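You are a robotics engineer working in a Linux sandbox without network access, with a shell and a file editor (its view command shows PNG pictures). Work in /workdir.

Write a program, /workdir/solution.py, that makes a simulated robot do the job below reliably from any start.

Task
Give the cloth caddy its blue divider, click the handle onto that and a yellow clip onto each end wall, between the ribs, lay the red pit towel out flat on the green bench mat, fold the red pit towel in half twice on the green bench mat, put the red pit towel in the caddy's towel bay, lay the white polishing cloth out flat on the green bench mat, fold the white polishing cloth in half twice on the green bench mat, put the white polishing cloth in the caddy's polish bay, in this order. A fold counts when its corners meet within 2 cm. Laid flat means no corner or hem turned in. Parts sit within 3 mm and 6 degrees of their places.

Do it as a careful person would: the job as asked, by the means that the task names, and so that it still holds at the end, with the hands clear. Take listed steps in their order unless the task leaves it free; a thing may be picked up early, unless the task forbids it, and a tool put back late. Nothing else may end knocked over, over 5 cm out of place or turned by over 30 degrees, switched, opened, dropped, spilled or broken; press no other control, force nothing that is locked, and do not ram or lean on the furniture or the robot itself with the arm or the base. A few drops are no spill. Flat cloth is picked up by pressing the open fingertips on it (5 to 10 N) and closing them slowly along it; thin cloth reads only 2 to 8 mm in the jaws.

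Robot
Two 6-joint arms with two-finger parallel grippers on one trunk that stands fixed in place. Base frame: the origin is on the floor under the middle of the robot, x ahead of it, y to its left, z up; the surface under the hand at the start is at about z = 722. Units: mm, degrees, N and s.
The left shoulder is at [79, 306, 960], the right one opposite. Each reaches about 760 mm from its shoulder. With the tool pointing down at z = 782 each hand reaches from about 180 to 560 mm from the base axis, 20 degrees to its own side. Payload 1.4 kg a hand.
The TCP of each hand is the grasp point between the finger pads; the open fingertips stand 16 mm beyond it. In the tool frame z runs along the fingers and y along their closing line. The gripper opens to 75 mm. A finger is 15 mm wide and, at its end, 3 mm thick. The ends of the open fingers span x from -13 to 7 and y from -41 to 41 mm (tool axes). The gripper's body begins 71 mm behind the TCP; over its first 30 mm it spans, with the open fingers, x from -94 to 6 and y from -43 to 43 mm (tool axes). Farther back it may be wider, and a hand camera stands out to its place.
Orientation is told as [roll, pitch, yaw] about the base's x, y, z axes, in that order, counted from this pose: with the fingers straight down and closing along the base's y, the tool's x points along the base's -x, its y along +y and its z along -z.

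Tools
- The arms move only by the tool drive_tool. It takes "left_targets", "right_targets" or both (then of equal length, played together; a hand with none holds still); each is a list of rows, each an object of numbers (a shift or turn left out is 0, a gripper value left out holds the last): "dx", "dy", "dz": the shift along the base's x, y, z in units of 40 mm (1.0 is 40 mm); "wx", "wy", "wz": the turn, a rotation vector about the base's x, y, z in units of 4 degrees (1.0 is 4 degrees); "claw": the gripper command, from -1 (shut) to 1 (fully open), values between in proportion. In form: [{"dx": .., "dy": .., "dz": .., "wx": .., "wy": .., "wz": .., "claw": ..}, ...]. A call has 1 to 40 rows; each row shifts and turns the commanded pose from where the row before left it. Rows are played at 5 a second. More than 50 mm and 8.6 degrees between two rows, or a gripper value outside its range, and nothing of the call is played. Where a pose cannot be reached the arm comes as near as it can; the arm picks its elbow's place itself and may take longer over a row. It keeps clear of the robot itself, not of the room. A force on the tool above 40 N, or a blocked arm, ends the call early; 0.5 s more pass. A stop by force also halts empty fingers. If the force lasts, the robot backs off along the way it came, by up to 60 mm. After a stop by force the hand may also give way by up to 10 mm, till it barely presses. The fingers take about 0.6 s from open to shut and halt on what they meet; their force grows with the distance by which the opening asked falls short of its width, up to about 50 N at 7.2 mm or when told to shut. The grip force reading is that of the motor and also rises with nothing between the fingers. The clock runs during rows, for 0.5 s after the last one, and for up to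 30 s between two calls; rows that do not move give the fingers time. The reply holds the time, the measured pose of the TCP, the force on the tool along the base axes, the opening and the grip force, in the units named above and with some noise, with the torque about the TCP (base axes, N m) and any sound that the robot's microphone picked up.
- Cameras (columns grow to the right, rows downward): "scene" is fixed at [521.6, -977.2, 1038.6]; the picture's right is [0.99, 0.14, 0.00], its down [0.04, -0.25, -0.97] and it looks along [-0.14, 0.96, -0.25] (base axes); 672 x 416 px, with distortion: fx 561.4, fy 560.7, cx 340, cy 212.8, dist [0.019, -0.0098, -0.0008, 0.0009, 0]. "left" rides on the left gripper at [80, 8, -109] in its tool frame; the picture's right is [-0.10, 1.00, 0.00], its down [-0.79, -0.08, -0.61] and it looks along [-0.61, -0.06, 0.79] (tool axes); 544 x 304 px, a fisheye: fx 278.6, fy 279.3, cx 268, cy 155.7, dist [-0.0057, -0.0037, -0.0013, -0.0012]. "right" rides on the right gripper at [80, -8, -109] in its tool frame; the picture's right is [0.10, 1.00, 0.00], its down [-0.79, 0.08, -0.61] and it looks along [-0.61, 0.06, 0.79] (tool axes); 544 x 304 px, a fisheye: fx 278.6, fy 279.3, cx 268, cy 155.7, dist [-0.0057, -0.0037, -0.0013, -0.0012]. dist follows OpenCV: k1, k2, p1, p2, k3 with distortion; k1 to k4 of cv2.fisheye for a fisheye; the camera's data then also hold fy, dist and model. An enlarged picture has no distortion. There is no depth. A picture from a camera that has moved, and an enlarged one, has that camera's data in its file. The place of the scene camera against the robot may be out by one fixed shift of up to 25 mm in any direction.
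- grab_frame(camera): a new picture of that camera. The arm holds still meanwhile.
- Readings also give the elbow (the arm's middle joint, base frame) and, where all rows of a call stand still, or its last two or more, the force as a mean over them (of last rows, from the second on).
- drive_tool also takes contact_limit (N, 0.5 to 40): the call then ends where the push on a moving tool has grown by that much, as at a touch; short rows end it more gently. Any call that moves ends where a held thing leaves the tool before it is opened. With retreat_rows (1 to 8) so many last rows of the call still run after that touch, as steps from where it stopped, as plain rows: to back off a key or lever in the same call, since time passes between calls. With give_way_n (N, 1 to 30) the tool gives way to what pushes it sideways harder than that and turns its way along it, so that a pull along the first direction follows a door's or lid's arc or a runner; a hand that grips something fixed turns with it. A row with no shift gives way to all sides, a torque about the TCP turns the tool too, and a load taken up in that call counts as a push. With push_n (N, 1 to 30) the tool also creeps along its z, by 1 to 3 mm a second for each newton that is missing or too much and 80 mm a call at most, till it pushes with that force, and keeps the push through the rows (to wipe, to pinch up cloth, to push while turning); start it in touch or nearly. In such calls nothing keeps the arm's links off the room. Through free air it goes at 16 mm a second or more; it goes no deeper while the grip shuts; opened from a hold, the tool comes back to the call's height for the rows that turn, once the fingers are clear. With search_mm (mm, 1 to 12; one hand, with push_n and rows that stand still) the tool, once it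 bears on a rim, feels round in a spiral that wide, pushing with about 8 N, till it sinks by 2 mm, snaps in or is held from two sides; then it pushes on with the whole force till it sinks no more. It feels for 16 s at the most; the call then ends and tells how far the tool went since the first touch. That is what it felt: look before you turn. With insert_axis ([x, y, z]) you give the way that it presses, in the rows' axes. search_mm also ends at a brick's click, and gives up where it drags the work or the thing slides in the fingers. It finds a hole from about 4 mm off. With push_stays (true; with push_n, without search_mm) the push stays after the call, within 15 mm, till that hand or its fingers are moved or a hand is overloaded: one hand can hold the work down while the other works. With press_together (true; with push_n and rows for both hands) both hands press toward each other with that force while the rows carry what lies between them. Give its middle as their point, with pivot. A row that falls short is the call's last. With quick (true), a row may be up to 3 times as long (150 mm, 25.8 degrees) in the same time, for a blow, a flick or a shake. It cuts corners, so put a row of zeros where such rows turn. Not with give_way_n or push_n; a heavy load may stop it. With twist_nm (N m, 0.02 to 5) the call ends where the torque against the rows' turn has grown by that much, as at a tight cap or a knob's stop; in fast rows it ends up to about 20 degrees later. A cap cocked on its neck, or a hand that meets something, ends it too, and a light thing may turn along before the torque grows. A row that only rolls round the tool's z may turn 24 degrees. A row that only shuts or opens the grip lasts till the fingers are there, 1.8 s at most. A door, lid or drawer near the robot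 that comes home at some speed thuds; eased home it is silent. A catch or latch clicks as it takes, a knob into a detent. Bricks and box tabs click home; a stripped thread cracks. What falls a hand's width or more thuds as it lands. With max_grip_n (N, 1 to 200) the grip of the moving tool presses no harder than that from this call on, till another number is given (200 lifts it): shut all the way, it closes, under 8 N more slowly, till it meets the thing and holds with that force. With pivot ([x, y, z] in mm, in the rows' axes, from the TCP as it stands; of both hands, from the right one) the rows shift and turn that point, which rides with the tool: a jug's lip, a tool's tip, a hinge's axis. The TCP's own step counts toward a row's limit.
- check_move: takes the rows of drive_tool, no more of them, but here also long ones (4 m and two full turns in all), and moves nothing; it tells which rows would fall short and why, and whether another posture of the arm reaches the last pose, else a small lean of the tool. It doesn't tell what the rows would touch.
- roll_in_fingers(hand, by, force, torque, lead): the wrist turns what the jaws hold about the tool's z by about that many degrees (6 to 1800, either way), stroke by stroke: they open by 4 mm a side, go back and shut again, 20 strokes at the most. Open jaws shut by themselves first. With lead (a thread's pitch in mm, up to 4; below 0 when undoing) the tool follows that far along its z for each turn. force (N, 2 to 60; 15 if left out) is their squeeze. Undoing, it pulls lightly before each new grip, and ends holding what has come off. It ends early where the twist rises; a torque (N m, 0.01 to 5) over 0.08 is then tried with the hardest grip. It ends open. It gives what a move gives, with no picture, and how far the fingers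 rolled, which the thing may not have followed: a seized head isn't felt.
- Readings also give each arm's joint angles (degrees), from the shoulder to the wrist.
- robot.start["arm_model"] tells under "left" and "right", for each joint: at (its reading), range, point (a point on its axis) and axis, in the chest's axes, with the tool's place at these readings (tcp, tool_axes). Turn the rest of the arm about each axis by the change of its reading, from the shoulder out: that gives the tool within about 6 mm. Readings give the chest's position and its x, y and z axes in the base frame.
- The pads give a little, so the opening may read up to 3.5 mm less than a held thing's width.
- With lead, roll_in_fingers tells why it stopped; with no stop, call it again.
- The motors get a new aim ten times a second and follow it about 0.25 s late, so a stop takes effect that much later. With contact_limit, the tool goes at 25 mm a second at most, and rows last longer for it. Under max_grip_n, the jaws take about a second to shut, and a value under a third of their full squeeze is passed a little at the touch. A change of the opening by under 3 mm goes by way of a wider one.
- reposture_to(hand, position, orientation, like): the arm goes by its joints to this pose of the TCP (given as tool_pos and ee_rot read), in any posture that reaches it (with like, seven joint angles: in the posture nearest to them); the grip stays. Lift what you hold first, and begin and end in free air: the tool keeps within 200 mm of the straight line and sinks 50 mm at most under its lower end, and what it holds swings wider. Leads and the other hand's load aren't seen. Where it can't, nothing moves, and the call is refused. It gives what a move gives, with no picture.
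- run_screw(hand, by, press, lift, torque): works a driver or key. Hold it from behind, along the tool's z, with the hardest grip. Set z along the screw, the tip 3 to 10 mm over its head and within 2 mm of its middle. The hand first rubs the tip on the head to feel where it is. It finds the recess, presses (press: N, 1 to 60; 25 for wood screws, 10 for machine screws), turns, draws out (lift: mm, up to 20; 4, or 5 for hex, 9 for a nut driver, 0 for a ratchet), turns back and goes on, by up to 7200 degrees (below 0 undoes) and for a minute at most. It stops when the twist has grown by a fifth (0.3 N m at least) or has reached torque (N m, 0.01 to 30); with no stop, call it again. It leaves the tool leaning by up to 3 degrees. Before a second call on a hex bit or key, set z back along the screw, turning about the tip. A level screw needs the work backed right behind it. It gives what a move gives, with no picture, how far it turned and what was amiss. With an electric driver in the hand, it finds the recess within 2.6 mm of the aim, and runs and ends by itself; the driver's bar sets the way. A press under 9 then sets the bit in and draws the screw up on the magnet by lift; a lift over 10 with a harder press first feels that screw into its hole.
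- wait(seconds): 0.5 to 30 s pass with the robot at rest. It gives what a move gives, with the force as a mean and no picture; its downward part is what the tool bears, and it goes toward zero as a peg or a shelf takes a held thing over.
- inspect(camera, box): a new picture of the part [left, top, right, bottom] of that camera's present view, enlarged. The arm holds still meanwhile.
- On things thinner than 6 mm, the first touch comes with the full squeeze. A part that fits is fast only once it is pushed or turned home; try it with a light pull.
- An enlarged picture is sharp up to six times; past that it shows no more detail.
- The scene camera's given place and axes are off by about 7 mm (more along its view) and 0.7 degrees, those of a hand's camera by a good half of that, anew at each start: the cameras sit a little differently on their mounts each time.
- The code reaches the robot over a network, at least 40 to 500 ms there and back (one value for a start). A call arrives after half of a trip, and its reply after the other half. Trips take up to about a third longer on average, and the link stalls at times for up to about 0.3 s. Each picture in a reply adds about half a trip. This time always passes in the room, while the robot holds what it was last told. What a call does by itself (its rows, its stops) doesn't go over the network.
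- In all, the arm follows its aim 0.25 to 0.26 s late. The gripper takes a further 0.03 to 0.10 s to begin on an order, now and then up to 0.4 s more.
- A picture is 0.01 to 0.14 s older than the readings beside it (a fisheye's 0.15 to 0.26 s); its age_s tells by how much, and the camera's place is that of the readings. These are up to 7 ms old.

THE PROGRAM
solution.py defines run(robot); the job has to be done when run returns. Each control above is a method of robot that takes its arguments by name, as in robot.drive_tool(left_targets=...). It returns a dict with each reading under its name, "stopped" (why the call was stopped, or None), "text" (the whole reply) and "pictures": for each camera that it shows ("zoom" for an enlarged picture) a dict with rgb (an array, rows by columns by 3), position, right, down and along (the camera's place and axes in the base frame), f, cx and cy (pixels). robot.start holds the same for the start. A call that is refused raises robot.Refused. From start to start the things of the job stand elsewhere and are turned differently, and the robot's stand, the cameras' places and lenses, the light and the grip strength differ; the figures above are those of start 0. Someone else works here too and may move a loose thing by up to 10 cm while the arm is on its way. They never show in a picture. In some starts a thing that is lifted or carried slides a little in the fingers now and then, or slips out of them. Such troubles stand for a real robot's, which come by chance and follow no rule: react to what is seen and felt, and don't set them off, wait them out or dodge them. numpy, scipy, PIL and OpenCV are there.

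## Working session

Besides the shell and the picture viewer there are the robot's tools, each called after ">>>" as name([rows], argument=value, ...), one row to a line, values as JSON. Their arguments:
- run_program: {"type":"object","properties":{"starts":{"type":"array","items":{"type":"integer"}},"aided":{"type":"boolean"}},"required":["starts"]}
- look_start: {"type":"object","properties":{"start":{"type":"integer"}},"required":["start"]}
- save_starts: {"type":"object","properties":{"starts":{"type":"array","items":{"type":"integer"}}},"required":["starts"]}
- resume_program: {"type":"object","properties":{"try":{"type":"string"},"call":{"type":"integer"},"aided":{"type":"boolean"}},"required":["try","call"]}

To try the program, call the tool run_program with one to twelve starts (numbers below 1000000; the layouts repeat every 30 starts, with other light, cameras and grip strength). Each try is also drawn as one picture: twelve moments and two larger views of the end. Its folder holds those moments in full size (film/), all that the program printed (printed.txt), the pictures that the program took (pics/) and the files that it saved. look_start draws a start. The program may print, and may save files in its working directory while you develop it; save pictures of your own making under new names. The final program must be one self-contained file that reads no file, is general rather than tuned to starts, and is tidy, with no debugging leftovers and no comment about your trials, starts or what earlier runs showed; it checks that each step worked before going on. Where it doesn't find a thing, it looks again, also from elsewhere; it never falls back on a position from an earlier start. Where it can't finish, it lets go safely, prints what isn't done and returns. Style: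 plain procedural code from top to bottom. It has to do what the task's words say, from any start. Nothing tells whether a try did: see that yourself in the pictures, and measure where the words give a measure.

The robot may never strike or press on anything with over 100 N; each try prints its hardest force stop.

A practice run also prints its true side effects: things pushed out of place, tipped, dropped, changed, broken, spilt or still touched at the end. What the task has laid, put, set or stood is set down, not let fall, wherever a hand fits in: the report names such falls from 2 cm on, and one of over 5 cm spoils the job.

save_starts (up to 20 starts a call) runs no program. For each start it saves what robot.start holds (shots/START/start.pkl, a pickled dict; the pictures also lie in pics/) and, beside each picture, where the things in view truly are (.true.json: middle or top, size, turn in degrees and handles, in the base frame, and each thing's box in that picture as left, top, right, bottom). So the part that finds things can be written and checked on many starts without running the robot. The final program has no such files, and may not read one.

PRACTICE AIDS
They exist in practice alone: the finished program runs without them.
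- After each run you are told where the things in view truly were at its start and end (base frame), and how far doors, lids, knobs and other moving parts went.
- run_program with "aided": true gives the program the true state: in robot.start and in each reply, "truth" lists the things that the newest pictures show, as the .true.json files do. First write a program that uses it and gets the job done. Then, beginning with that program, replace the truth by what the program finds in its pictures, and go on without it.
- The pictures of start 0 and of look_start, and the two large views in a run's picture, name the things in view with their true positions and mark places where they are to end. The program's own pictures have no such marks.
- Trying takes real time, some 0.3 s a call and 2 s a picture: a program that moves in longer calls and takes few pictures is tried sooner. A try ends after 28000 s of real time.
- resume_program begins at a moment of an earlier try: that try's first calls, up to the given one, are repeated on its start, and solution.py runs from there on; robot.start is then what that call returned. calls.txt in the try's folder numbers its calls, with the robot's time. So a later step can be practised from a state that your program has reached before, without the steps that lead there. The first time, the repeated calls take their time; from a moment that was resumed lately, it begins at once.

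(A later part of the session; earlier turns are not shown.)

```bash
cd /workdir; cat src/d_*.py
```

```text
# ---------------------------------------------------------------- seeing cloth

CELL = 1.5  # the size of a pixel in a cloth's map
EAST, NORTH = np.array([1.0, 0.0, 0.0]), np.array([0.0, 1.0, 0.0])
V = dict(span=42, beyond=0, press=2, share=1, drag=0.45, pull=1, brush=32, margin=9, overlap=5, tilt=1, wipe=3, short=6, span2=62, hem='margin', jog=3)
TOWEL = {'name': 'red pit towel', 'colour': 'red', 'side': 260.0, 'layer': 6.0, 'shadow': 0.1, 'bay': 'towel'}
POLISHER = {'name': 'white polishing cloth', 'colour': 'white', 'side': 258.0, 'layer': 2.0, 'shadow': 0.03, 'bay': 'polish'}


def on_mat(x, y, height=0.0):
    return place(frame('mat'), [x, y, MAT_TOP + height])


def work_spot():
    """The place on the mat for the middle of an open cloth, where both hands reach it best."""
    return on_mat(np.clip(418 - frame('mat')[0][0], -24, 24), 8)


def cloth_evidence(view, cloth, grid):
    """Above zero where the line of sight to a point of a grid meets the cloth."""
    evidence = sample(tint(view, cloth['colour']), project(view, grid))
    behind = sight_crossing(view, grid, TABLE)
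    evidence[local(frame('mat'), behind)[..., 0] < -MAT[0] / 2 - 28] = -1
    evidence[over_caddy(view, grid, RIM, 9) | over_caddy(view, grid, TABLE, 7)] = -1
    if cloth['colour'] == 'white':
        evidence[sample(np.float32(cover(view, place(S['holder'][0], box_corners(S['holder'][1])))), project(view, grid)) > 0] = -1
    return evidence


def map_cloth(view, cloth, centre):
    """The cloth as a view shows it from above: its outline, its area and each point's depth inside it. None if it isn't there."""
    grid = ground(centre, 330, CELL)
    evidence = cloth_evidence(view, cloth, grid)
    wood = np.uint8((sample(tint(view, 'wood'), project(view, grid)) > 0) | (sample(tint(view, 'green'), project(view, grid)) > 0))
    wood = cv2.morphologyEx(wood, cv2.MORPH_OPEN, np.ones((7, 7)))
    if not wood.any():
        return None
    bench = cv2.fillConvexPoly(np.zeros_like(wood), cv2.convexHull(cv2.findNonZero(wood)), 1)
    mask = cv2.morphologyEx(np.uint8(evidence > 0) * bench, cv2.MORPH_OPEN, cv2.getStructuringElement(cv2.MORPH_CROSS, (3, 3)))
    contours = cv2.findContours(cv2.morphologyEx(mask, cv2.MORPH_CLOSE, np.ones((5, 5))), cv2.RETR_EXTERNAL, cv2.CHAIN_APPROX_NONE)[0]
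    contour = max(contours, key=cv2.contourArea, default=None)
    if contour is None or cv2.contourArea(contour) * CELL ** 2 < 0.1 * cloth['side'] ** 2:
        return None
    mask = cv2.drawContours(np.zeros_like(mask), [contour], 0, 1, -1)
    outline = grid[contour[::-1, 0, 1], contour[::-1, 0, 0]]
    outline = (np.roll(outline, 1, 0) + 2 * outline + np.roll(outline, -1, 0)) / 4
    run = np.r_[0, np.cumsum(length(np.diff(outline, axis=0)))]
    outline = np.column_stack([np.interp(np.arange(run[-1]), run, axis) for axis in outline.T])
    unseen = cv2.dilate(np.uint8(np.isnan(evidence)), np.ones((5, 5)))
    light = cv2.GaussianBlur(np.log(np.nan_to_num(sample(view['rgb'].sum(2), project(view, grid))) + 10), (0, 0), 0.7)
    return {'grid': grid, 'depth': cv2.distanceTransform(mask, cv2.DIST_L2, 5) * CELL, 'outline': outline, 'view': view,
            'creases': cv2.morphologyEx(light, cv2.MORPH_BLACKHAT, np.ones((7, 7))),
            'middle': grid[mask > 0].mean(0), 'open': mask.sum() * (CELL / cloth['side']) ** 2, 'whole': (unseen & mask).sum() < 12}


def depth_at(shape, points):
    cells = np.clip(((points - shape['grid'][0, 0])[..., :2] / CELL).round().astype(int), 0, len(shape['grid']) - 1)
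    return shape['depth'][cells[..., 1], cells[..., 0]]


def see_cloth(cloth, near, layers=1):
    """Maps the cloth from above with the right camera, searching the bench for it if need be."""
    for centre in [near, on_mat(70, -250), on_mat(0, 0), on_mat(230, -120), on_mat(-60, -280)]:
        shape = None
        for height in (435 - 45 * layers, 420, 460):
            park('left')
            travel('right', sight_pose('right', centre, height, slant=0.13 if layers == 1 else 0.2), 75)
            stagger()
            view = look('right', BELOW)
            loosen('mat', 0.5)
            locate(view, 7, ('mat',), 0.4)
            shape = map_cloth(view, cloth, at_height(centre, MAT_TOP + 1 + layers * cloth['layer'] / 2))
            if not shape or shape['whole'] and length((shape['middle'] - centre) * FLAT) < 110:
                break
            centre = at_height(shape['middle'], MAT_TOP)
        if shape:
            note_shape(cloth, shape)
            return shape
    raise RuntimeError(f"the {cloth['name']} was not found")


def bends(outline, reach):
    """By how much the outline turns at each point, judged over a length to either side."""
    before, after = outline - np.roll(outline, reach, 0), np.roll(outline, -reach, 0) - outline
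    return wrap(bearing(after.T) - bearing(before.T))


def cloth_tips(shape):
    """The outline's points, each with how much it looks like one of the cloth's own corners, from 0 to 1."""
    outline = shape['outline']
    near, far = bends(outline, 8), bends(outline, 26)
    strength, found = near + far, []
    for index in np.argsort(-strength):
        if strength[index] < 65 or len(found) == 7:
            break
        if all(abs(wrap(index - tip['index'], len(outline))) > 24 for tip in found):
            creases = shape['creases'][(length(shape['grid'] - outline[index]) < 50) & (shape['depth'] > 5)]
            roughness = np.sqrt(creases @ creases / (len(creases) + 1))
            odds = np.exp(0.063 * min(near[index], 85) - 0.02 * abs(far[index] - 90) - 5) / (roughness + 0.01) ** 0.65
            found.append({'index': index, 'point': outline[index], 'likeness': odds / (1 + odds),
                          'inward': unit(outline[index - 26] + outline[(index + 26) % len(outline)] - 2 * outline[index])})
    return found


def four_sides(shape, ahead=EAST):
    """The corners of the four-sided figure that best follows the outline, and how far the outline strays from it.

    Facing ahead, the corners run: far left, near left, near right, far right."""
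    outline = shape['outline']
    corners = np.c_[cv2.boxPoints(cv2.minAreaRect(np.float32(outline[:, :2]))), [MAT_TOP] * 4]
    corners = corners[np.argsort(bearing((corners - corners.mean(0)).T))]
    corners = max((np.roll(corners, shift, 0) for shift in range(4)), key=lambda order: unit(order[0] - order[1]) @ ahead)
    for _ in range(3):
        ways = np.roll(corners, -1, 0) - corners
        across = np.cross(unit(ways)[:, None], outline - corners[:, None])[..., 2]
        along = ((outline - corners[:, None]) * ways[:, None]).sum(2) / length(ways)[:, None] ** 2
        lines = []
        for side in range(4):
            points = outline[(np.abs(across).argmin(0) == side) & (np.abs(along[side] - 0.5) < 0.42), :2]
            if len(points) < 10:
                return corners, np.inf
            dx, dy, x, y = cv2.fitLine(np.float32(points), cv2.DIST_HUBER, 0, 0.01, 0.01)[:, 0]
            lines.append([dy, -dx, dx * y - dy * x])
        crossings = np.cross(np.roll(lines, 1, 0), lines).astype(float)
        if np.abs(crossings[:, 2]).min() < 0.5:
            return corners, np.inf
        corners = np.c_[crossings[:, :2] / crossings[:, 2:], [MAT_TOP] * 4]
    blunt = length((outline - corners[:, None]) * FLAT).min(1).max()
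    return corners, max(np.abs(across).min(0).max(), 0.7 * blunt)


def outermost(shape, corners):
    """The points of the outline that reach farthest toward the corners of a four-sided figure."""
    outward = unit(corners - np.roll(corners, 1, 0)) + unit(corners - np.roll(corners, -1, 0))
    return shape['outline'][(shape['outline'] @ outward.T).argmax(0)]


def sides_of(corners):
    return length(np.roll(corners, -1, 0) - corners)


def look_closer(shape, point, radius):
    """An enlarged picture of the cloth round a point, from where the right hand stands. It is taken again while it is washed out."""
    ray, lens, views = local(compose(tool('right'), S['mount']['right']), point), S['lens'], []
    half = lens['f'] * np.arctan(radius / length(ray))
    x, y = np.clip([lens['cx'], lens['cy']] + lens['f'] * np.arctan2(length(ray[:2]), ray[2]) * unit(ray[:2]), [half, 8], [543 - half, 295])
    while len(views) < 4 and (not views or views[-1][0] > 247):
        view = look('right', [int(x - half), int(y - 8), int(x + half), int(y + 8)])
        views.append((np.percentile(np.nan_to_num(sample(view['rgb'].mean(2), project(view, shape['grid'])))[shape['depth'] > 0], 70), view))
    return min(views, key=lambda taken: taken[0])[1]


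def best_path(scores, stiffness):
    """One column for each row, such that the scores add up to most less a price on steps between neighbouring rows."""
    columns = np.arange(scores.shape[1])
    prices, totals = stiffness * (columns - columns[:, None]) ** 2, [scores[0]]
    for row in scores[1:]:
        totals.append(row + (totals[-1] - prices).max(1))
    path = [totals[-1].argmax()]
    for total in totals[-2::-1]:
        path.append((total - prices[path[-1]]).argmax())
    return np.array(path[::-1])


def border_of(colours, inward):
    """For rows of colours that cross from the mat onto cloth, the column where the cloth begins. Inward: about how far in each one lies."""
    red, green, _ = np.median(colours[np.abs(inward - 6) < 2], 0) + np.median(colours[np.abs(inward + 6) < 2], 0)
    outside = np.where(np.abs(inward) > 7, inward < 0, colours[..., 0] * green < colours[..., 1] * red)
    return np.cumsum(outside - 0.5, 1).argmax(1)


def top_edge(view, shape, cloth, start, end, most):
    """Follows a side of folded cloth counterclockwise. Gives points of the outline, and of the top layer's edge, which shows by its shadow."""
    along, depths = unit(end - start), np.arange(-30, 70, 0.5)
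    grid = start + np.arange(4, length(end - start) - 3, 3)[:, None, None] * along + depths[:, None] * np.cross(UP, along)
    colours = np.nan_to_num(sample(view['rgb'], project(view, grid)))
    border = border_of(colours, depths - depths[(depth_at(shape, grid) > 0).argmax(1), None])
    inset, light = depths - depths[border, None], cv2.GaussianBlur(np.log(colours @ np.float32([2, 0, 1]) + 30), (0, 0), 1.2, sigmaY=0.4)
    shadow = np.minimum(np.roll(light, -3, 1) - np.roll(light, 3, 1), 1.5 * np.roll(cv2.morphologyEx(light, cv2.MORPH_BLACKHAT, np.ones((1, 21))), 3, 1))
    scores = np.clip(shadow / cloth['shadow'], 0, 1) - inset / 250 - np.maximum(inset - most, 0) / 25
    path = best_path(np.where(inset < 2.5, 0.3 + np.minimum(inset, 0) / 50, scores), 0.025)
    stations = np.arange(len(grid))
    return grid[stations, border], grid[stations, np.where(inset[stations, path] < 2.5, border, path)]


def curve(points, degree):
    """A polynomial that gives the points' x from their y, ignoring strays."""
    trust = np.ones(len(points))
    for _ in range(5):
        line = np.polynomial.Polynomial.fit(points[:, 1], points[:, 0], degree, w=trust)
        trust = 1 / (1 + ((line(points[:, 1]) - points[:, 0]) / 2) ** 2)
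    return line


def hems(view, shape, cloth, ahead):
    """The top and the bottom hem of cloth folded once, each as its right corner, middle and left corner. Ahead: from the fold to the hems."""
    corners = four_sides(shape, ahead)[0] + cloth['layer'] * UP
    pose = (corners[0] + corners[3]) / 2, yaw(bearing(corners[0] - corners[3]) - 90)
    border, top, bottom = local(pose, shape['outline']), [], []
    excess = np.maximum(np.ptp(border[:, :2], axis=0) * [2, 1] - cloth['side'], 0)
    outline, edge = (local(pose, points)[5:-5] for points in top_edge(view, shape, cloth, corners[3], corners[0], excess[0] + 14))
    outline, edge, ends, slip = curve(outline, 4), curve(edge, 4), [], 0
    for side in (2, 0):
        outer, inner = (local(pose, points) for points in top_edge(view, shape, cloth, corners[side], corners[side + 1], excess[1] + 10))
        near = np.argsort(np.abs(edge(0.9 * np.median(inner[:, 1])) - 20 - inner[:, 0]))[:9]
        ends.append(np.median(inner[near, 1]))
        slip += 1.2 * np.median((outer - inner)[near, 1])
    for y in np.linspace(*ends, 3):
        inner = np.clip(y, ends[0] + 14, ends[1] - 14)
        crease = border[np.abs(border[:, 1] - inner) < 8, 0].min(initial=-90)
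        hidden = min(outline(inner), cloth['side'] - 4 + 2 * crease - edge(inner))
        top.append([edge(inner), y, 0])
        bottom.append([outline(inner) if outline(inner) - edge(inner) > 2 else hidden, y + slip, 0])
    return place(pose, top), place(pose, bottom)


# ---------------------------------------------------------------- holding cloth

def obstacles():
    return caddy_walls() + fitted_parts() + [S['holder']]


def strain(hand, pose, shape, boxes):
    """A cost that grows as a pose nears the arm's limits, the robot's trunk or a thing on the bench. Also gives the arm's balls."""
    balls, points = balls_at(hand, pose), place(pose, shape)
    room = clearance(points, boxes) if points[:, 2].min() < TABLE + 90 else 99
    return max(0, 3 - reserve(hand, pose)) ** 2 + max(0, 14 - trunk_room(balls)) ** 2 + 4 * max(0, 7 - room) ** 2, balls


def crowding(left, right):
    return (np.maximum(0, 26 - arms_apart(left, right)) ** 3).sum(axis=(-1, -2)) ** (2 / 3) / 3


def upper_hand(hand, gap):
    points = hand_points(hand, gap)
    return points[points[:, 2] < 2][::2]


def touches(hand, inner, outer):
    """The ways to set the open fingertips down on two points, each with its cost."""
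    gap, found = length(outer - inner) - 3, []
    shape, boxes = upper_hand(hand, gap), obstacles()
    for side in (1, -1):
        across = side * unit(outer - inner)
        down = unit(across * across[2] - UP)
        for tilt in (0, 12, 22, 30, 36, 40, 44, 48, 52, -12, -24):
            rotation = turn(-tilt * across) @ np.column_stack([np.cross(across, down), across, down])
            pose = (inner + outer) / 2 - rotation @ TIP, rotation
            if reserve(hand, pose) > -6:
                cost, balls = strain(hand, pose, shape, boxes)
                if cost < 90:
                    found.append({'hand': hand, 'inner': inner, 'outer': outer, 'side': side, 'pose': pose, 'gap': gap,
                                  'cost': cost / 20 + max(tilt, -2 * tilt) / 30, 'balls': balls + (inner - outer) * [0.6, 0.6, 0]})
    return found


def best_pair(lefts, rights):
    """The cheapest pinch for each hand such that the arms stay apart, and their cost."""
    if not lefts or not rights:
        return np.inf, None
    lefts, rights = (sorted(found, key=lambda pinch: pinch['cost'])[:70] for found in (lefts, rights))
    balls, costs = np.array([pinch['balls'] for pinch in rights]), np.array([pinch['cost'] for pinch in rights])
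    gaps = np.array([arms_apart(pinch['balls'], balls).min(axis=(1, 2)) for pinch in lefts])
    costs = np.where(gaps > 12, (np.maximum(0, 45 - gaps) / 14) ** 2 + costs + [[pinch['cost']] for pinch in lefts], np.inf)
    left, right = np.unravel_index(costs.argmin(), costs.shape)
< truncated lines 266-660 >
...de - 1, side - 2]], frame('mat')[1] @ yaw(90 + 90 * side)[:, 0]
    starts = [pinch_point(shape, corner, np.zeros(3), 13) for corner in ends]
    if all(start is not None for start in starts):
        along, now = np.cross(UP, way), ends @ way
        line = max(now.mean() + least, work_spot() @ way + cloth['side'] / 2, (others @ way).max() + cloth['side'] + 6)
        shifts = np.maximum(min(line, now.max() + room_beyond(shape, way, 14 if least else -2)) - now, 3)
        across = np.clip((work_spot() - ends.mean(0)) @ along, -shifts.min() / 3, shifts.min() / 3)
        slack = np.clip(cloth['side'] + 1 - length(ends[1] - ends[0]), 0, 24)
        draw_along(starts, np.outer(shifts, way) + np.outer([across - slack / 2, across + slack / 2], along))


def push_in(shape, side, gap, distance):
    """Draws the cloth inward from behind a hem. That unrolls the hem if it is tucked under, and leaves a ridge to be pulled out."""
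    corners = outermost(shape, four_sides(shape)[0])
    ends, others = corners[[side, (side + 1) % 4]], corners[[side - 1, side - 2]]
    inward = unit((others - ends).sum(0))
    starts = (ends + (gap + 42) * unit(others - ends) + 20 * unit(ends[::-1] - ends)) * FLAT + MAT_TOP * UP
    draw_along(starts, distance * inward)


def tidy(cloth, shape, suspicion):
    """Works on the side of the open cloth that seems most turned in, and suspects that side less afterwards."""
    _, normals, gaps = shortfalls(cloth, shape)
    side = np.argmax(gaps + suspicion)
    distance, suspicion[side] = np.clip(2 * gaps[side] + 14, 30, 80), -8
    room = room_beyond(shape, -normals[side], 14)
    note('tidy', gaps, side, distance, room)
    if room > 0.9 * distance:
        pull_out(cloth, shape, (side + 2) % 4, min(room, distance + 10))
    else:
        push_in(shape, side, gaps[side], distance)
    shape = see_cloth(cloth, work_spot())
    if not lies_flat(cloth, shape):
        _, normals, gaps = shortfalls(cloth, shape)
        note('tidy back', gaps)
        pull_out(cloth, shape, side, 0)
        shape = see_cloth(cloth, work_spot())
    return shape


def unevenness(cloth, shape):
    """How far the outline is from that of the flat cloth: up to 1 with no corner or hem turned in."""
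    corners, stray = four_sides(shape)
    points = outermost(shape, corners)
    sharpness = [max([bend for bend, point in zip(bends(shape['outline'], 12), shape['outline']) if length(point - corner) < 6]) for corner in points]
    note('uneven', sides_of(points), length(points[:2] - points[2:]), np.array(sharpness))
    return max((1 - shape['open']) / 0.05, stray / 11, (cloth['side'] - sides_of(points).min()) / 12, (90 - min(sharpness)) / 28)


def on_the_mat(shape):
    return (np.abs(local(frame('mat'), shape['outline'])[:, :2]) < MAT[:2] / 2 + 5).all()


def lies_flat(cloth, shape, limit=1):
    return shape['open'] > 0.9 and on_the_mat(shape) and unevenness(cloth, shape) < limit


def nearly_flat(cloth, shape):
    """Whether the cloth lies open and about square on the mat, so that drawing it along may do the rest."""
    if shape['open'] < 0.8 or length((shape['middle'] - on_mat(0, 0)) * FLAT) > 80:
        return False
    corners, normals, gaps = shortfalls(cloth, shape)
    return gaps.max() < 52 and abs(bearing(normals[3])) < 18 and four_sides(shape)[1] < 24


def misplacement(shape):
    """The side by which to draw the open cloth toward its working place, or None if it lies near enough."""
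    x, y, _ = work_spot() - shape['middle']
    excess = np.array([y - 24, -x - 24, -y - 14, x - 30])
    return excess.argmax() if excess.max() > 0 else None


def lay_flat(cloth, shape):
    """Works on the cloth until it lies open and flat on the mat. Gives its map."""
    suspicion, tidied, stalled, before = np.zeros(4), 0, 0, 0
    for attempt in range(V['tries']):
        if lies_flat(cloth, shape, 1 + 0.15 * tidied):
            if misplacement(shape) is None:
                return shape
            pull_out(cloth, shape, misplacement(shape), 0)
            shape = see_cloth(cloth, work_spot())
            continue
        note_attempt(attempt, shape)
        if tidied < 3 and nearly_flat(cloth, shape):
            shape, tidied = tidy(cloth, shape, suspicion), tidied + 1
            continue
        stalled = stalled + 1 if shape['open'] < min(before + 0.06, 0.62) else 0
        tidied, before, near = 0, shape['open'], work_spot()
        pinches = stalled < 2 and choose_corners(cloth, shape)
        if pinches:
            suspicion = np.array([0, 0, 0, 8] if spread(cloth, shape, pinches)[0] > 0 else [0, 8, 0, 0])
        elif length(shape['middle'] - work_spot()) > 210:
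            pull_in(cloth, shape)
            near, before = (2 * near + shape['middle']) / 3, 0
        else:
            drag_out(cloth, shape)
            before = 0
        shape = see_cloth(cloth, near)
    raise RuntimeError(f"the {cloth['name']} would not lie flat")


# ---------------------------------------------------------------- folding and stowing

def top_pinches(hand, point, jaws, span, slack, inward):
    """The ways to pinch up a ridge at a point, with the jaws closing about along a line. A leaning hand reaches in farther."""
    found = []
    for off in range(-slack, slack + 1, 10):
        half = yaw(off) @ jaws * span / 2
        for touch in touches(hand, point - half, point + half):
            shift = 8 * touch['pose'][1][:, 2] * FLAT
            found.append(dict(touch, pose=shifted(touch['pose'], shift), balls=touch['balls'] + shift + 1.2 * half,
                              cost=touch['cost'] + (off / 12) ** 2, inward=inward, shift=0))
    return found


def drape(cloth, pinches, thickness, middle, way):
    """Pinches up both ends of a line, lifts it till the halves hang together, and lays them down along a way, about a middle point."""
    if not pinches or not pinch_up(pinches, True):
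        return False
    line = unit((pinches[0]['inner'] + pinches[0]['outer'] - pinches[1]['inner'] - pinches[1]['outer']) * FLAT)
    swing = yaw(wrap(bearing(way) + 90 - bearing(line), 180))
    half, drop = length(tips('left') - tips('right')) / 2 + 0.5, cloth['side'] / 2 - pinches[0]['gap'] / 2 + 4
    lead = middle + way * (drop - cloth['side'] / 4) + (8 + 2 * thickness) * UP
    shift_hands(SIDE, (drop - 10) * UP, 22)
    if lay({pinch['hand']: (lead + SIDE[pinch['hand']] * half * swing @ line, swing @ pinch['pose'][1]) for pinch in pinches}, way, drop + 3, 60):
        note_held('placed', pinches)
        drop_cloth(list(SIDE), 22 + 2 * thickness, V['brush'] * way)
    return True


def edge_point(shape, point, inward):
    """Where a line through a point enters the cloth's outline."""
    edge = shape['outline'][np.abs((shape['outline'] - point) @ np.cross(inward, UP)) < 32]
    return point + inward * np.percentile((edge - point) @ inward, 25) if len(edge) else point


def first_fold(cloth, shape, middle, way):
    """Folds the open cloth in half. The top half is left a little short, so that its hem can be seen and drawn into place."""
    corners = outermost(shape, four_sides(shape)[0])
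    ends = np.array([corners[0] + corners[1], corners[2] + corners[3]]) / 2
    line, options = unit(ends[0] - ends[1]), []
    ahead = np.cross(line, UP)
    for hand, end, inset in zip(SIDE, ends, (9, 11)):
        inward = -SIDE[hand] * line
        point = at_height(edge_point(shape, end + (V['short'] - 1.5 * SIDE[hand]) * ahead, inward) + inset * inward, MAT_TOP + cloth['layer'])
        options.append(top_pinches(hand, point, ahead, 56, 20, inward))
    return drape(cloth, best_pair(*options)[1], cloth['layer'], middle, way)


def push_edge(shape, point, inward, depth):
    """Pushes the cloth's edge in with the back of a finger that slides on the mat. That evens out layers that overhang lower ones."""
    edge = shape['outline'][np.abs((shape['outline'] - point) @ np.cross(inward, UP)) < 11]
    start = at_height(point + (((edge - point) @ inward).min(initial=20) - 13) * inward, MAT_TOP)
    draw_along([start], (depth + 10) * inward, V['jog'], True)


def square_up(cloth, middle, ahead):
    """Brings the top hem of the once folded cloth to lie just inside the bottom one. Gives the map and the bottom hem, or None."""
    for attempt in range(5):
        shape = see_cloth(cloth, middle + 30 * ahead, 2)
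        if not 0.44 < shape['open'] < 0.66 or four_sides(shape, ahead)[1] > 40:
            return None
        top, bottom = hems(look_closer(shape, shape['middle'] + 45 * ahead, 160), shape, cloth, ahead)
        note_hems(cloth, top, bottom)
        along = unit(top[2] - top[0])
        out, limp = np.cross(along, UP), cloth['layer'] < 4
        margins, points = (bottom - top) @ out, top + np.outer([14, 0, -14], along)
        strokes = (bottom - top) * FLAT - np.outer([4, 10, 4], out)
        astray = [index for index in (0, 2) if length(strokes[index]) > (9 if limp else 13)]
        if margins[::2].min() < -5 and attempt < 2:
            for point, margin in zip(points, np.linspace(*margins[::2], 3)):
                if margin < -4:
                    push_edge(shape, point, -out, 3 - margin)
        elif astray and attempt < 2:
            draw_along(points[astray] - 16 * out + cloth['layer'] * UP, strokes[astray], V['wipe'])
        elif V['hem'] == 'margin' and not 5 + 2 * limp < margins[1] < 16 and attempt < 4:
            draw_along([top[1] - 18 * out + cloth['layer'] * UP], (10 - margins[1]) * 1.2 * out, V['wipe'])
        else:
            return shape, bottom


def hem_pinches(cloth, shape, point, out):
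    """The ways for the right hand to pinch up the narrow strip of the bottom layer that shows beyond the top hem."""
    ends = [edge_point(shape, point + side * 28 * np.cross(UP, out), -out) for side in (-1, 1)]
    out = np.cross(unit(ends[1] - ends[0]), UP)
    point, found = at_height(np.mean(ends, 0) - (V['overlap'] - 2) * out, MAT_TOP + cloth['layer']), []
    both = V['hem'] == 'both'
    point = point + both * (cloth['layer'] * UP - 11 * out)
    for tilt in (-13, -9, -5, -2):
        pose = aim(point, bearing(out), tilt)
        cost, balls = strain('right', pose, upper_hand('right', 53), obstacles())
        found.append({'hand': 'right', 'inner': point - 28 * pose[1][:, 1], 'outer': point + 28 * pose[1][:, 1], 'pose': pose, 'gap': 53 + 10 * both, 'shift': 0,
                      'inward': -out, 'balls': balls, 'cost': cost / 20 + abs(tilt - V['tilt']) / 1.5, **({'force': 10} if both else {'hem of': cloth})})
    return found


def second_fold(cloth, shape, hem, middle, way):
    """Folds the strip in half. The right hand holds the bottom layer alone, which carries the top one without slipping it."""
    along = unit(hem[2] - hem[0])
    out = np.cross(along, UP)
    corners, _ = four_sides(shape, out)
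    crease = at_height(edge_point(shape, (corners[1] + corners[2]) / 2, out) + 8 * out, MAT_TOP + 2 * cloth['layer'])
    cost, pinches = best_pair(top_pinches('left', crease, along, V['span2'], 20, out), hem_pinches(cloth, shape, hem[1], out))
    note('fold pair', cost)
    return drape(cloth, pinches, 2 * cloth['layer'], middle, way)


def even_out(shape, ahead, which, depth):
    """Pushes one of the two loose edges of the twice folded cloth in, next to the corners."""
    corners, _ = four_sides(shape, ahead)
    along, inward = unit(corners[[0, 2]] - corners[3])[::1 - 2 * which]
    push_edge(shape, corners[3] + (22 - 5 * which) * along, inward, depth)


def edge_pinches(hand, point, inward, thickness):
    """The ways to pinch up all layers at a point of the outline."""
    outer, inner = at_height(point - 6 * inward, MAT_TOP), at_height(point + 56 * inward, MAT_TOP + 0.45 * thickness)
    if V['stow'] in ('loose', 'centre'):
        outer, inner = (at_height(point + 31 * inward + side * 39 * np.cross(UP, inward), MAT_TOP) for side in (1, -1))
        return [dict(touch, inward=inward, shift=0, force=4, held=(outer + inner) / 2) for touch in touches(hand, inner, outer)]
    return [dict(touch, inward=inward, shift=1, force=8, held=inner) for touch in touches(hand, inner, outer)]


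def stow(cloth, shape, way, bay):
    """Pinches up the folded cloth by its loose edges and lays it into its bay. Way: from the last fold to the loose edges."""
    corners, _ = four_sides(shape, way)
    middle, options, thickness = corners.mean(0), [], 4 * cloth['layer']
    loose = V['loose']
    inward = unit(corners[1] + corners[2] - corners[0] - corners[3])
    point = corners[loose] + V['at'] * unit(corners[3 - loose] - corners[loose])
    if V['stow'] in ('loose', 'centre'):
        point = corners[loose - 2 * (V['stow'] == 'centre')]
        inward = unit(middle - point)
    if V['stow'] == 'crease':
        point, inward = corners[1 + loose // 3] + V['at'] * unit(corners[3 - loose] - corners[loose]), -inward
    for hand in SIDE:
        found = edge_pinches(hand, point, inward, thickness)
        for side in (1, -1):
            for pinch in sorted((pinch for pinch in found if pinch['side'] == side), key=lambda pinch: pinch['cost'])[:4:3]:
                for quarter in (0, 90, -90, 180):
                    swing = yaw(quarter + wrap(bearing(frame('caddy')[1][:, 0]) - bearing(corners[0] - corners[1]), 90))
                    end = bay + swing @ ((pinch['held'] - middle) * FLAT) + (12 + 0.7 * thickness) * UP, swing @ pinch['pose'][1]
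                    if length(turn_vector(leaning(hand, *end)[1] @ end[1].T)) < 50:
                        poses, cost = roomy({hand: end}, 50, False)
                        cost += length(turn_vector(end[1].T @ poses[hand][1]) * [1, 1, 2]) / 3
                        options.append((cost + abs(quarter) / 30 + 3 * pinch['cost'], pinch, end, -swing @ inward))
    if not options:
        raise RuntimeError(f"the folded {cloth['name']} lies out of reach")
    cost, pinch, (point, rotation), onward = min(options, key=lambda option: option[0])
    hand, drop = pinch['hand'], ((corners - pinch['held']) @ inward).max()
    note('stow', cost, hand, onward, drop)
    if not pinch_up([pinch]):
        return
    top = TABLE + drop + 110
    shift_hands([hand], 0.8 * drop * UP + 0.3 * drop * inward, 20)
    shift_hands([hand], (top - place(goal(hand), TIP)[2]) * UP)
    course = [(drop - 25, drop + 40, 20), (drop + 6, drop + 12, 14), (drop - 30, drop - 16, 14), (0, 0, 14)]
    if V['stow'] in ('crease', 'centre'):
        course = [(drop + 60, drop + 25, 20), (drop - 40, drop - 5, 14), (0, 0, 14)]
    carry_cloth({hand: (at_height(point - onward * course[0][0], top), rotation)}, 28)
    if not carried([hand]):
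        return
    note_cloth(cloth, 'over bay')
    for back, height, step in course:
        carry_cloth({hand: (at_height(point - onward * (back - V['on'] * (back == 0)), max(FLOOR + height, point[2])), rotation)}, step)
    play()
    if V['stow'] in ('loose', 'centre'):
        drop_cloth([hand], 50)
    else:
        smooth_out([pinch], onward, FLOOR + 2 + 0.5 * thickness)
```

```bash
cd /workdir; sed -n 266,662p src/d_cloth.py
```

```text
    return costs.min(), [lefts[left], rights[right]] if costs.min() < np.inf else None


def roomy(ends, gap=24, now=True):
    """Poses with the fingertips at the given points, turned from the given rotations as far as makes room. Also gives the strain left."""
    poses = {hand: leaning(hand, *ends[hand]) for hand in ends}
    shapes, boxes = {hand: upper_hand(hand, max(gap, S['claw'][hand])) for hand in ends}, obstacles()
    states = {hand: strain(hand, poses[hand], shapes[hand], boxes) if hand in ends else (0, balls_at(hand, goal(hand) if now else parking(hand))) for hand in SIDE}
    cost = states['left'][0] + states['right'][0] + crowding(states['left'][1], states['right'][1])
    for _ in range(30):
        best = cost - 2, None, None
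        for hand in ends if cost > 4 else ():
            for axis in np.r_[np.eye(3), -np.eye(3)]:
                pose = pivoted(poses[hand], ends[hand][0], 4 * axis)
                trial = dict(states, **{hand: strain(hand, pose, shapes[hand], boxes)})
                total = trial['left'][0] + trial['right'][0] + crowding(trial['left'][1], trial['right'][1])
                if total < best[0]:
                    best = total, dict(poses, **{hand: pose}), trial
        if not best[1]:
            break
        cost, poses, states = best
    return poses, cost


def carry_cloth(ends, step=35, claw=None, push=None):
    """Queues straight moves of the fingertips to points; each hand takes up the given rotation as nearly as it can."""
    last, _ = roomy(ends)
    count = max(rows_needed(hand, last[hand], step) for hand in ends)
    longest = max(len(queue) for queue in S['queue'].values())
    for hand in ends:
        pause(hand, longest - len(S['queue'][hand]))
    for rest in range(count, 0, -1):
        poses = last if rest == 1 else roomy({hand: (((rest - 1) * place(goal(hand), TIP) + ends[hand][0]) / rest,
                                                     pose_at(hand, ((rest - 1) * S['goal'][hand] + joints_for(hand, last[hand])) / rest)[1]) for hand in ends})[0]
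        for hand, pose in poses.items():
            plan(hand, pose, None if claw is None else S['claw'][hand] + (claw - S['claw'][hand]) / rest, rows=1,
                 push=None if push is None else S['push'][hand] + (push - S['push'][hand]) / rest)


def shift_hands(hands, shift, step=35, **options):
    carry_cloth({hand: (place(goal(hand), TIP) + shift, goal(hand)[1]) for hand in hands}, step, **options)


def has_cloth(hand):
    return 1.3 < opening(hand) < 30 and S['reply'][hand + '_grasp_force'] > 4


def approach(pinches):
    """Brings the open hands over their pinches, and a hand that has none out of the way. Tells whether they got there."""
    poses = {pinch['hand']: pinch['pose'] for pinch in pinches}
    apart = {hand: pivoted(raised(pose, 105), arm_base(hand), 7 * SIDE[hand] * (len(poses) - 1) * UP) for hand, pose in poses.items()}
    ends = {hand: (place(pose, TIP), pose[1]) for hand, pose in apart.items()}
    above = roomy(ends)[0] if len(ends) == 2 else {hand: leaning(hand, *end) for hand, end in ends.items()}
    for pinch in pinches:
        travel(pinch['hand'], above[pinch['hand']], pinch['gap'])
    for hand in SIDE.keys() - poses.keys():
        park(hand)
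    stagger()
    for height, step in ((66, 30), (26, 22), (12, 8)):
        carry_cloth({hand: (place(pose, TIP) + height * UP, pose[1]) for hand, pose in poses.items()}, step)
    plan_together({hand: raised(pose, 10) for hand, pose in poses.items()})
    return play()


def overlap(cloth):
    """How far the right hand's open fingertips, pressed on a hem, reach in over it."""
    view, depths = look('right', FINGERS), np.arange(-30, 16, 0.5)
    pose = view['tool']
    grid = place(pose, [7, 0, 16 + cloth['layer'] / 3]) + np.arange(-20, 21, 4)[:, None, None] * pose[1][:, 1] + depths[:, None] * unit(pose[1][:, 0] * FLAT)
    colours = np.nan_to_num(sample(view['rgb'], project(view, grid)))
    rough = np.cumsum((colours[..., 0] < 0.85 * colours[..., 1]) - 0.5, 1).argmax(1)
    return -np.median(depths[border_of(colours, depths - depths[rough, None])])


def press_on(pinches, exact):
    """Queues setting the fingertips down on the cloth, from just over their places."""
    for pinch in pinches:
        hand, pose = pinch['hand'], pinch['pose']
        if exact:
            hover(hand, pose, 9)
            line_up(hand, pose, tolerance=1.1)
        else:
            plan(hand, shifted(pose, 0.6 * (place(pose, TIP) - tips(hand)).clip(-6, 6) * FLAT), rows=2)
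    for pinch in pinches:
        hand, level = pinch['hand'], place(pinch['pose'], TIP)[2]
        if exact:
            dip(hand, tips(hand)[2] - level, 2)
        plan(hand, raised(goal(hand), 0.6 * (MAT_TOP - level)), rows=2, push=-pinch.get('force', 6) * UP)


def settle_on_hem(pinch):
    """Sets the right hand's fingertips down anew until they stand on the bottom hem alone."""
    for _ in range(3):
        miss = V['overlap'] - overlap(pinch['hem of'])
        note('overlap', V['overlap'] - miss)
        if abs(miss) < 1.3:
            break
        pinch['pose'] = shifted(pinch['pose'], np.clip(miss, -6, 6) * pinch['inward'])
        relax('right')
        plan('right', raised(goal('right'), 14), rows=2)
        press_on([pinch], True)


def pinch_up(pinches, exact=False):
    """Presses the open fingertips on the cloth, closes them along it and lifts a little. Tells whether every hand has cloth."""
    todo = pinches if approach(pinches) else []
    for again in range(2 - ('hem of' in pinches[-1])) if todo else ():
        if again:
            todo = [dict(pinch, force=9, pose=shifted(pinch['pose'], 5 * pinch['inward'])) for pinch in todo]
            for pinch in todo:
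                plan(pinch['hand'], claw=min(75, pinch['gap'] + 14), rows=2)
                plan(pinch['hand'], raised(pinch['pose'], 22), rows=2)
            play()
        press_on(todo, exact)
        if 'hem of' in todo[-1]:
            settle_on_hem(todo[-1])
        for pinch in todo:
            hand = pinch['hand']
            plan(hand, shifted(goal(hand), pinch['shift'] * (pinch['inner'] - pinch['outer']) * FLAT / 2), 0, rows=int(3 + todo[0]['gap'] / 8))
            pause(hand, 2)
        play()
        note_pinch('shut', todo)
        for pinch in todo:
            relax(pinch['hand'])
            plan(pinch['hand'], raised(goal(pinch['hand']), 16), rows=2)
        play()
        note_pinch('lifted', todo)
        todo = [pinch for pinch in pinches if not has_cloth(pinch['hand'])]
        if not todo:
            return True
    drop_cloth([pinch['hand'] for pinch in pinches])
    return False


def drop_cloth(hands, gap=26, away=np.zeros(3)):
    """Opens hands that hold cloth close over the bench, brushes the pinched-up ridge over along a way, and lifts them."""
    for hand in hands:
        plan(hand, claw=max(gap, opening(hand) + 14 * has_cloth(hand)), rows=2)
        pause(hand, 1)
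    shift_hands(hands, 0.7 * away, 10)
    shift_hands(hands, 0.3 * away + 14 * UP, 12)
    for _ in range(3):
        shift_hands(hands, 50 * UP, 26, claw=max(gap, 44))
        if play():
            break


def put_back(hands):
    """Lowers whatever cloth hangs from the hands onto the mat and lets go."""
    middle = np.mean([tips(hand) for hand in hands], 0)
    holding = np.mean([tips(hand) for hand in hands if has_cloth(hand)] or [middle], 0)
    shift_hands(hands, at_height(work_spot() + [-40, 0, 0], max(middle[2], MAT_TOP + 200)) - (middle + holding) / 2, 25)
    play()
    shift_hands(hands, (MAT_TOP + 45 - min(tips(hand)[2] for hand in hands)) * UP, 25)
    play()
    drop_cloth(hands, 40)


def carried(hands):
    """Runs the queued carrying. If it is cut short, sets the cloth down on the mat and tells so."""
    if play():
        return True
    put_back(hands)
    return False


def upright(rotation):
    """The rotation with its lean taken out."""
    return turn(unit(np.cross(rotation[:, 2], -UP)) * np.degrees(np.arccos(np.clip(-rotation[2, 2], -1, 1)))) @ rotation


def lay(ends, way, drop, drag):
    """Lays cloth that hangs by a drop down along a way, so that the fingertips end as given (point, rotation)."""
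    for back, height, step in ((drop + drag, drop + 30, 35), (drop + drag, drop + 16, 5), (drop + drag - 60, drop - 22, 22), (30, 42, 26), (0, 0, 16)):
        carry_cloth({hand: (at_height(point - way * back, max(MAT_TOP + height, point[2])), rotation) for hand, (point, rotation) in ends.items()}, step)
    return carried(list(ends))


def smooth_out(pinches, way, level):
    """Undoes pinches that have been brought just over their places: the fingers open along the cloth."""
    hands, gap = [pinch['hand'] for pinch in pinches], min(75, max(pinch['gap'] for pinch in pinches) + 6) if V['share'] > 0 else 36
    note_held('placed', pinches)
    carry_cloth({hand: (at_height(place(goal(hand), TIP), level + 4 * (not V['press'])), goal(hand)[1]) for hand in hands}, 7, push=-V['press'] * UP)
    outward = {pinch['hand']: goal(pinch['hand'])[1][:, 1] * pinch['side'] * FLAT for pinch in pinches}
    carry_cloth({hand: (place(goal(hand), TIP) + (out - 2 * min(0, out @ way) * way) * V['share'] * gap / 2, goal(hand)[1]) for hand, out in outward.items()}, 5, claw=gap)
    shift_hands(hands, 5 * UP, push=np.zeros(3))
    drop_cloth(hands, gap)


# ---------------------------------------------------------------- laying cloth out flat

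def pinch_point(shape, target, across, margin):
    """The point nearest to a target at which both open fingertips stand on the cloth, or None."""
    points = ground(at_height(target, MAT_TOP), 39 + length(across), CELL).reshape(-1, 3)
    points = points[np.minimum(depth_at(shape, points + across), depth_at(shape, points - across)) >= margin]
    return points[length(points - target).argmin()] if len(points) else None


def tip_pinches(hand, shape, tip, margin=7):
    """The ways for a hand to pinch up a tip of the cloth. The jaws close along a hem: a pinch along the diagonal kinks a corner."""
    found = []
    for angle in range(-75, 91, 15):
        across = yaw(angle) @ tip['inward'] * V['span'] / 2
        point = pinch_point(shape, tip['point'], across, margin)
        for pinch in [] if point is None else touches(hand, point + across, point - across - V['beyond'] * (margin < 10) * unit(across)):
            found.append(dict(pinch, tip=tip['point'], inward=tip['inward'], shift=min(1, 1.4 * np.cos(np.radians(angle))),
                              cost=pinch['cost'] + (length(point - tip['point']) - V['span'] / 2 + 18) / 15 + max(0, 30 - abs(angle)) / 8))
    return found


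def cheapest(cloth, pinches):
    if not pinches:
        raise RuntimeError(f"the {cloth['name']} lies out of reach")
    return min(pinches, key=lambda pinch: pinch['cost'])


def pull_in(cloth, shape):
    """Draws the cloth's nearest corner onto the mat, where the left hand reaches it."""
    pinch = cheapest(cloth, [dict(pinch, cost=pinch['cost'] - 5 * tip['likeness'] - pinch['shift'] + length(tip['point'] - on_mat(0, 400)) / 25)
                             for tip in cloth_tips(shape) for pinch in tip_pinches('right', shape, tip)])
    target = on_mat(np.clip(local(frame('mat'), pinch['inner'])[0] / 2 - 65, -80, 50), 20, 14)
    way = unit((target - pinch['inner']) * FLAT)
    rotation = yaw(np.clip(wrap(bearing(way) - bearing(-pinch['inward'])), -60, 60)) @ upright(pinch['pose'][1])
    if pinch_up([pinch]):
        shift_hands(['right'], 25 * UP + 25 * way)
        carry_cloth({'right': (target - 30 * way + 15 * UP, rotation)}, 30)
        carry_cloth({'right': (target, rotation)}, 16)
        if carried(['right']):
            smooth_out([pinch], way, MAT_TOP + 3)


def drag_out(cloth, shape, corner=None):
    """Lifts the cloth by one tip with the right hand and trails it out across the mat. A corner hangs lowest and lands first.

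    Given a corner of folded cloth, it pinches well inside of that, where only the top layer comes up."""
    tips_seen = cloth_tips(shape) if corner is None else sorted(cloth_tips(shape), key=lambda tip: length(tip['point'] - corner))[:1]
    pinch = cheapest(cloth, [dict(pinch, cost=pinch['cost'] - 4 * tip['likeness'] - pinch['shift'] - length(tip['point'] - shape['middle']) / 25)
                             for tip in tips_seen for pinch in tip_pinches('right', shape, tip, 7 if corner is None else 22)])
    if corner is not None:
        pinch.update(pose=raised(pinch['pose'], cloth['layer'] / shape['open']), force=3.5)
    if not pinch_up([pinch]):
        return
    way = frame('mat')[1] @ yaw(-38)[:, 0]
    rotation = yaw(wrap(bearing(way) - bearing(pinch['inward']), 180)) @ upright(pinch['pose'][1])
    carry_cloth({'right': (at_height((pinch['tip'] + shape['middle']) / 2, MAT_TOP + 290), upright(pinch['pose'][1]))})
    if lay({'right': (work_spot() + 175 * way + 18 * UP, rotation)}, way, 1.41 * cloth['side'] - 50, 10):
        drop_cloth(['right'], 36, 22 * way)


def hem_merit(cloth, shape, tips_seen, first, second):
    """How likely two tips are to be the ends of one hem, and how clean and long that is."""
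    count, apart = len(shape['outline']), length(first['point'] - second['point'])
    arc, share = wrap(second['index'] - first['index'], count), apart / cloth['side']
    between = sum(tip['likeness'] for tip in tips_seen if 0 < wrap(tip['index'] - first['index'], count) / arc < 1)
    corners = first['likeness'] * second['likeness'] + 0.25 * max(first['likeness'], second['likeness'])
    return corners * np.interp(share, [0.3, 0.9, 0.99, 1.05, 1.2, 1.5], [0.25, 0.75, 1, 1, 0.1, 0.05]) / (between + min(abs(arc) / apart, 2))


def choose_corners(cloth, shape):
    """The pinches on the two tips that are likeliest to be the ends of one hem, or None."""
    tips_seen = cloth_tips(shape)
    note_tips(cloth, tips_seen)
    pairs = [(hem_merit(cloth, shape, tips_seen, left, right), left, right) for left in tips_seen for right in tips_seen
             if length(left['point'] - right['point']) > 95 and abs(wrap(bearing(left['point'] - right['point']) - 110)) < 100]
    best, ways = (0.02, None), {}
    for merit, left, right in sorted(pairs, key=lambda pair: -pair[0]):
        if merit <= best[0]:
            break
        line, options = unit(left['point'] - right['point']), []
        for hand, tip in zip(SIDE, (left, right)):
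            if (hand, tip['index']) not in ways:
                ways[hand, tip['index']] = tip_pinches(hand, shape, tip)
            options.append([])
            for pinch in ways[hand, tip['index']]:
                spin = wrap(bearing(-pinch['pose'][1][:, 0]) + 90 - bearing(line) - outward(hand, work_spot() + 115 * SIDE[hand] * NORTH))
                options[-1].append(dict(pinch, cost=pinch['cost'] + 4 * (pinch['pose'][1][:, 1] @ line) ** 2 + max(0, abs(spin) - 102) / 15))
        cost, pinches = best_pair(*options)
        merit *= np.exp(-max(0, cost - 4) / 14) if pinches else 0
        if merit > best[0]:
            best = merit, pinches
            note('pair', merit, cost, left['id'], right['id'])
    return best[1]


def stretch(middle, rotations, width, widest):
    """Draws the hands apart until the cloth between them is taut. Gives their distance then."""
    across = frame('mat')[1][:, 1]
    for _ in range(9):
        width = min(width + 26, widest)
        carry_cloth({hand: (middle + SIDE[hand] * across * width / 2, rotations[hand]) for hand in SIDE}, 9)
        play()
        apart = length(tips('left') - tips('right'))
        if apart < width - 11 or width == widest or not all(has_cloth(hand) for hand in SIDE):
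            break
    return apart


def spread(cloth, shape, pinches):
    """Lifts the cloth by two tips, stretches it between the hands and lays it on the mat, the same side up. Gives the way it was laid."""
    left, right = (pinch['tip'] for pinch in pinches)
    ahead, across = frame('mat')[1][:, 0], frame('mat')[1][:, 1]
    swing = yaw(bearing(across) - bearing(left - right))
    away = swing @ (pinches[0]['inward'] + pinches[1]['inward']) @ ahead < -0.2
    way = ahead if away else -ahead
    if not pinch_up(pinches):
        return way
    rotations = {pinch['hand']: swing @ pinch['pose'][1] for pinch in pinches}
    width, slack = length(tips('left') - tips('right')), cloth['side'] - length(left - right)
    if shape['open'] > 0.7 and slack < 12:
        width += min(slack, 4)
    else:
        width, middle = max(120, width - 8), work_spot() - 30 * way + 280 * UP
        shift_hands(SIDE, np.clip(shape['middle'] - (left + right) / 2, -50, 50) * FLAT + 130 * UP)
        carry_cloth({hand: (middle + SIDE[hand] * across * width / 2, rotations[hand]) for hand in SIDE})
        width = stretch(middle, rotations, width, cloth['side'] + 30) - 2
    inset = np.mean([abs(swing @ (pinch['inner'] - pinch['tip']) @ ahead) for pinch in pinches])
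    note('spread', width, inset, 'away', away, round(bearing(left - right)))
    if not all(has_cloth(hand) for hand in SIDE):
        put_back(list(SIDE))
    elif width < cloth['side'] + 6:
        middle = on_mat(np.clip((455 if away else 378) - frame('mat')[0][0], -28, 28), 5, 14)
        ends = {hand: (middle + way * (cloth['side'] / 2 - inset - 10) + SIDE[hand] * across * width / 2, rotations[hand]) for hand in SIDE}
        if lay(ends, way, cloth['side'] - inset, 65):
            smooth_out(pinches, way, MAT_TOP + 3)
    else:
        ends = {hand: (work_spot() + yaw(15) @ (SIDE[hand] * across * width / 2 - 60 * ahead) + 22 * UP, yaw(15) @ rotations[hand]) for hand in SIDE}
        if lay(ends, -yaw(15) @ ahead, 0.8 * cloth['side'], 30):
            drop_cloth(list(SIDE), 36, -12 * ahead)
    return way


def wipes(hand, start, end, square):
    """The ways to press the shut fingertips on a point and draw them to another, each with its cost. Square: with a finger's back ahead."""
    found, shape, boxes = [], upper_hand(hand, 0), obstacles()
    feasible = any(strain(hand, aim(end, outward(hand, end), tilt), shape, boxes)[0] < 90 for tilt in (0, 22, 36, 48))
    for angle in [bearing(end - start)] if square else outward(hand, start) + np.array([0, 45, 70, 90, 110, 135]):
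        for touch in touches(hand, start - 2 * yaw(angle)[:, 0], start + 2 * yaw(angle)[:, 0]):
            cost, _ = strain(hand, shifted(touch['pose'], end - start), shape, boxes)
            found += [dict(touch, stroke=(end - start) * FLAT, cost=touch['cost'] + min(cost, 300) / 30)] * feasible
    return found


def draw_along(starts, strokes, force=5, square=False):
    """Presses on the cloth at one or two points and draws it by a stroke at each. Where two hands don't fit, one works in the middle."""
    starts, ends, pair = np.array(starts), np.add(starts, strokes), None
    if len(starts) == 2:
        left = int((starts[1] - starts[0]) @ [-0.4, 1, 0] > 0)
        _, pair = best_pair(wipes('left', starts[left], ends[left], square), wipes('right', starts[1 - left], ends[1 - left], square))
    pair = pair or sorted(wipes('right', starts.mean(0), ends.mean(0), square), key=lambda touch: touch['cost'])[:1]
    strokes = {touch['hand']: touch['stroke'] for touch in pair}
    note_wipe(pair)
    if not pair or not approach(pair):
        return
    shift_hands(strokes, -11 * UP, 5, push=-force * UP)
    play()
    ends = {hand: tips(hand) + stroke + 0.7 * force * unit(stroke) for hand, stroke in strokes.items()}
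    for hand, stroke in strokes.items():
        S['push'][hand] = force * (V['drag'] * unit(stroke) - UP)
    for attempt in range(7):
        rests = {hand: (ends[hand] - tips(hand)) * FLAT for hand in strokes}
        note_stroke(attempt, rests, strokes)
        rests = {hand: rest * min(1, 8 / length(rest) if attempt > 1 else 1) for hand, rest in rests.items() if rest @ unit(strokes[hand]) > 2.5}
        if rests:
            carry_cloth({hand: (ends[hand] + (place(goal(hand), TIP) + rest - ends[hand]).clip(-20, 20), goal(hand)[1]) for hand, rest in rests.items()}, 8)
        if not rests or not play():
            break
    for hand in strokes:
        relax(hand)
    shift_hands(strokes, 10 * UP)
    shift_hands(strokes, 40 * UP, 25)
    play()


def shortfalls(cloth, shape):
    """The open cloth's corners, and for each side its outward direction and by how much it may be turned in."""
    outline = shape['outline']
    corners = outermost(shape, four_sides(shape)[0])
    angle = wrap(cv2.minAreaRect(np.float32(outline[:, :2]))[2], 90)
    normals = np.array([yaw(angle + quarter)[:, 0] for quarter in (90, 180, 270, 0)])
    reaches, marks = outline @ normals.T, length(outline - corners[:, None]).argmin(1)
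    hems = [np.roll(reaches[:, side], -marks[side])[:(marks[(side + 1) % 4] - marks[side]) % len(outline) + 1] for side in range(4)]
    narrowness = np.maximum(0, cloth['side'] - 2 - reaches.max(0) - np.roll(reaches.max(0), 2))
    return corners, normals, reaches.max(0) - [hem.min() for hem in hems] + narrowness


def room_beyond(shape, way, overhang):
    """How far the cloth can be drawn along a way before its hem overhangs the mat by so much or leaves the hands' reach."""
    room = MAT[:2] @ np.abs(way[:2]) / 2 / np.abs(way[:2]).sum() + overhang - ((shape['outline'] - on_mat(0, 0)) @ way).max()
    return min(room, shape['outline'][:, 0].min() - 250) if way[0] < -0.7 else room


def pull_out(cloth, shape, side, least):
    """Draws the cloth by the corners of one side, at least so far and on toward the middle of the mat. That pulls ridges out."""
    corners = outermost(shape, four_sides(shape)[0])
    ends, others, way = corners[[side, (side + 1) % 4]], corners[[side - 1, side - 2]], frame('mat')[1] @ yaw(90 + 90 * side)[:, 0]
    starts = [pinch_point(shape, corner, np.zeros(3), 13) for corner in ends]
    if all(start is not None for start in starts):
```

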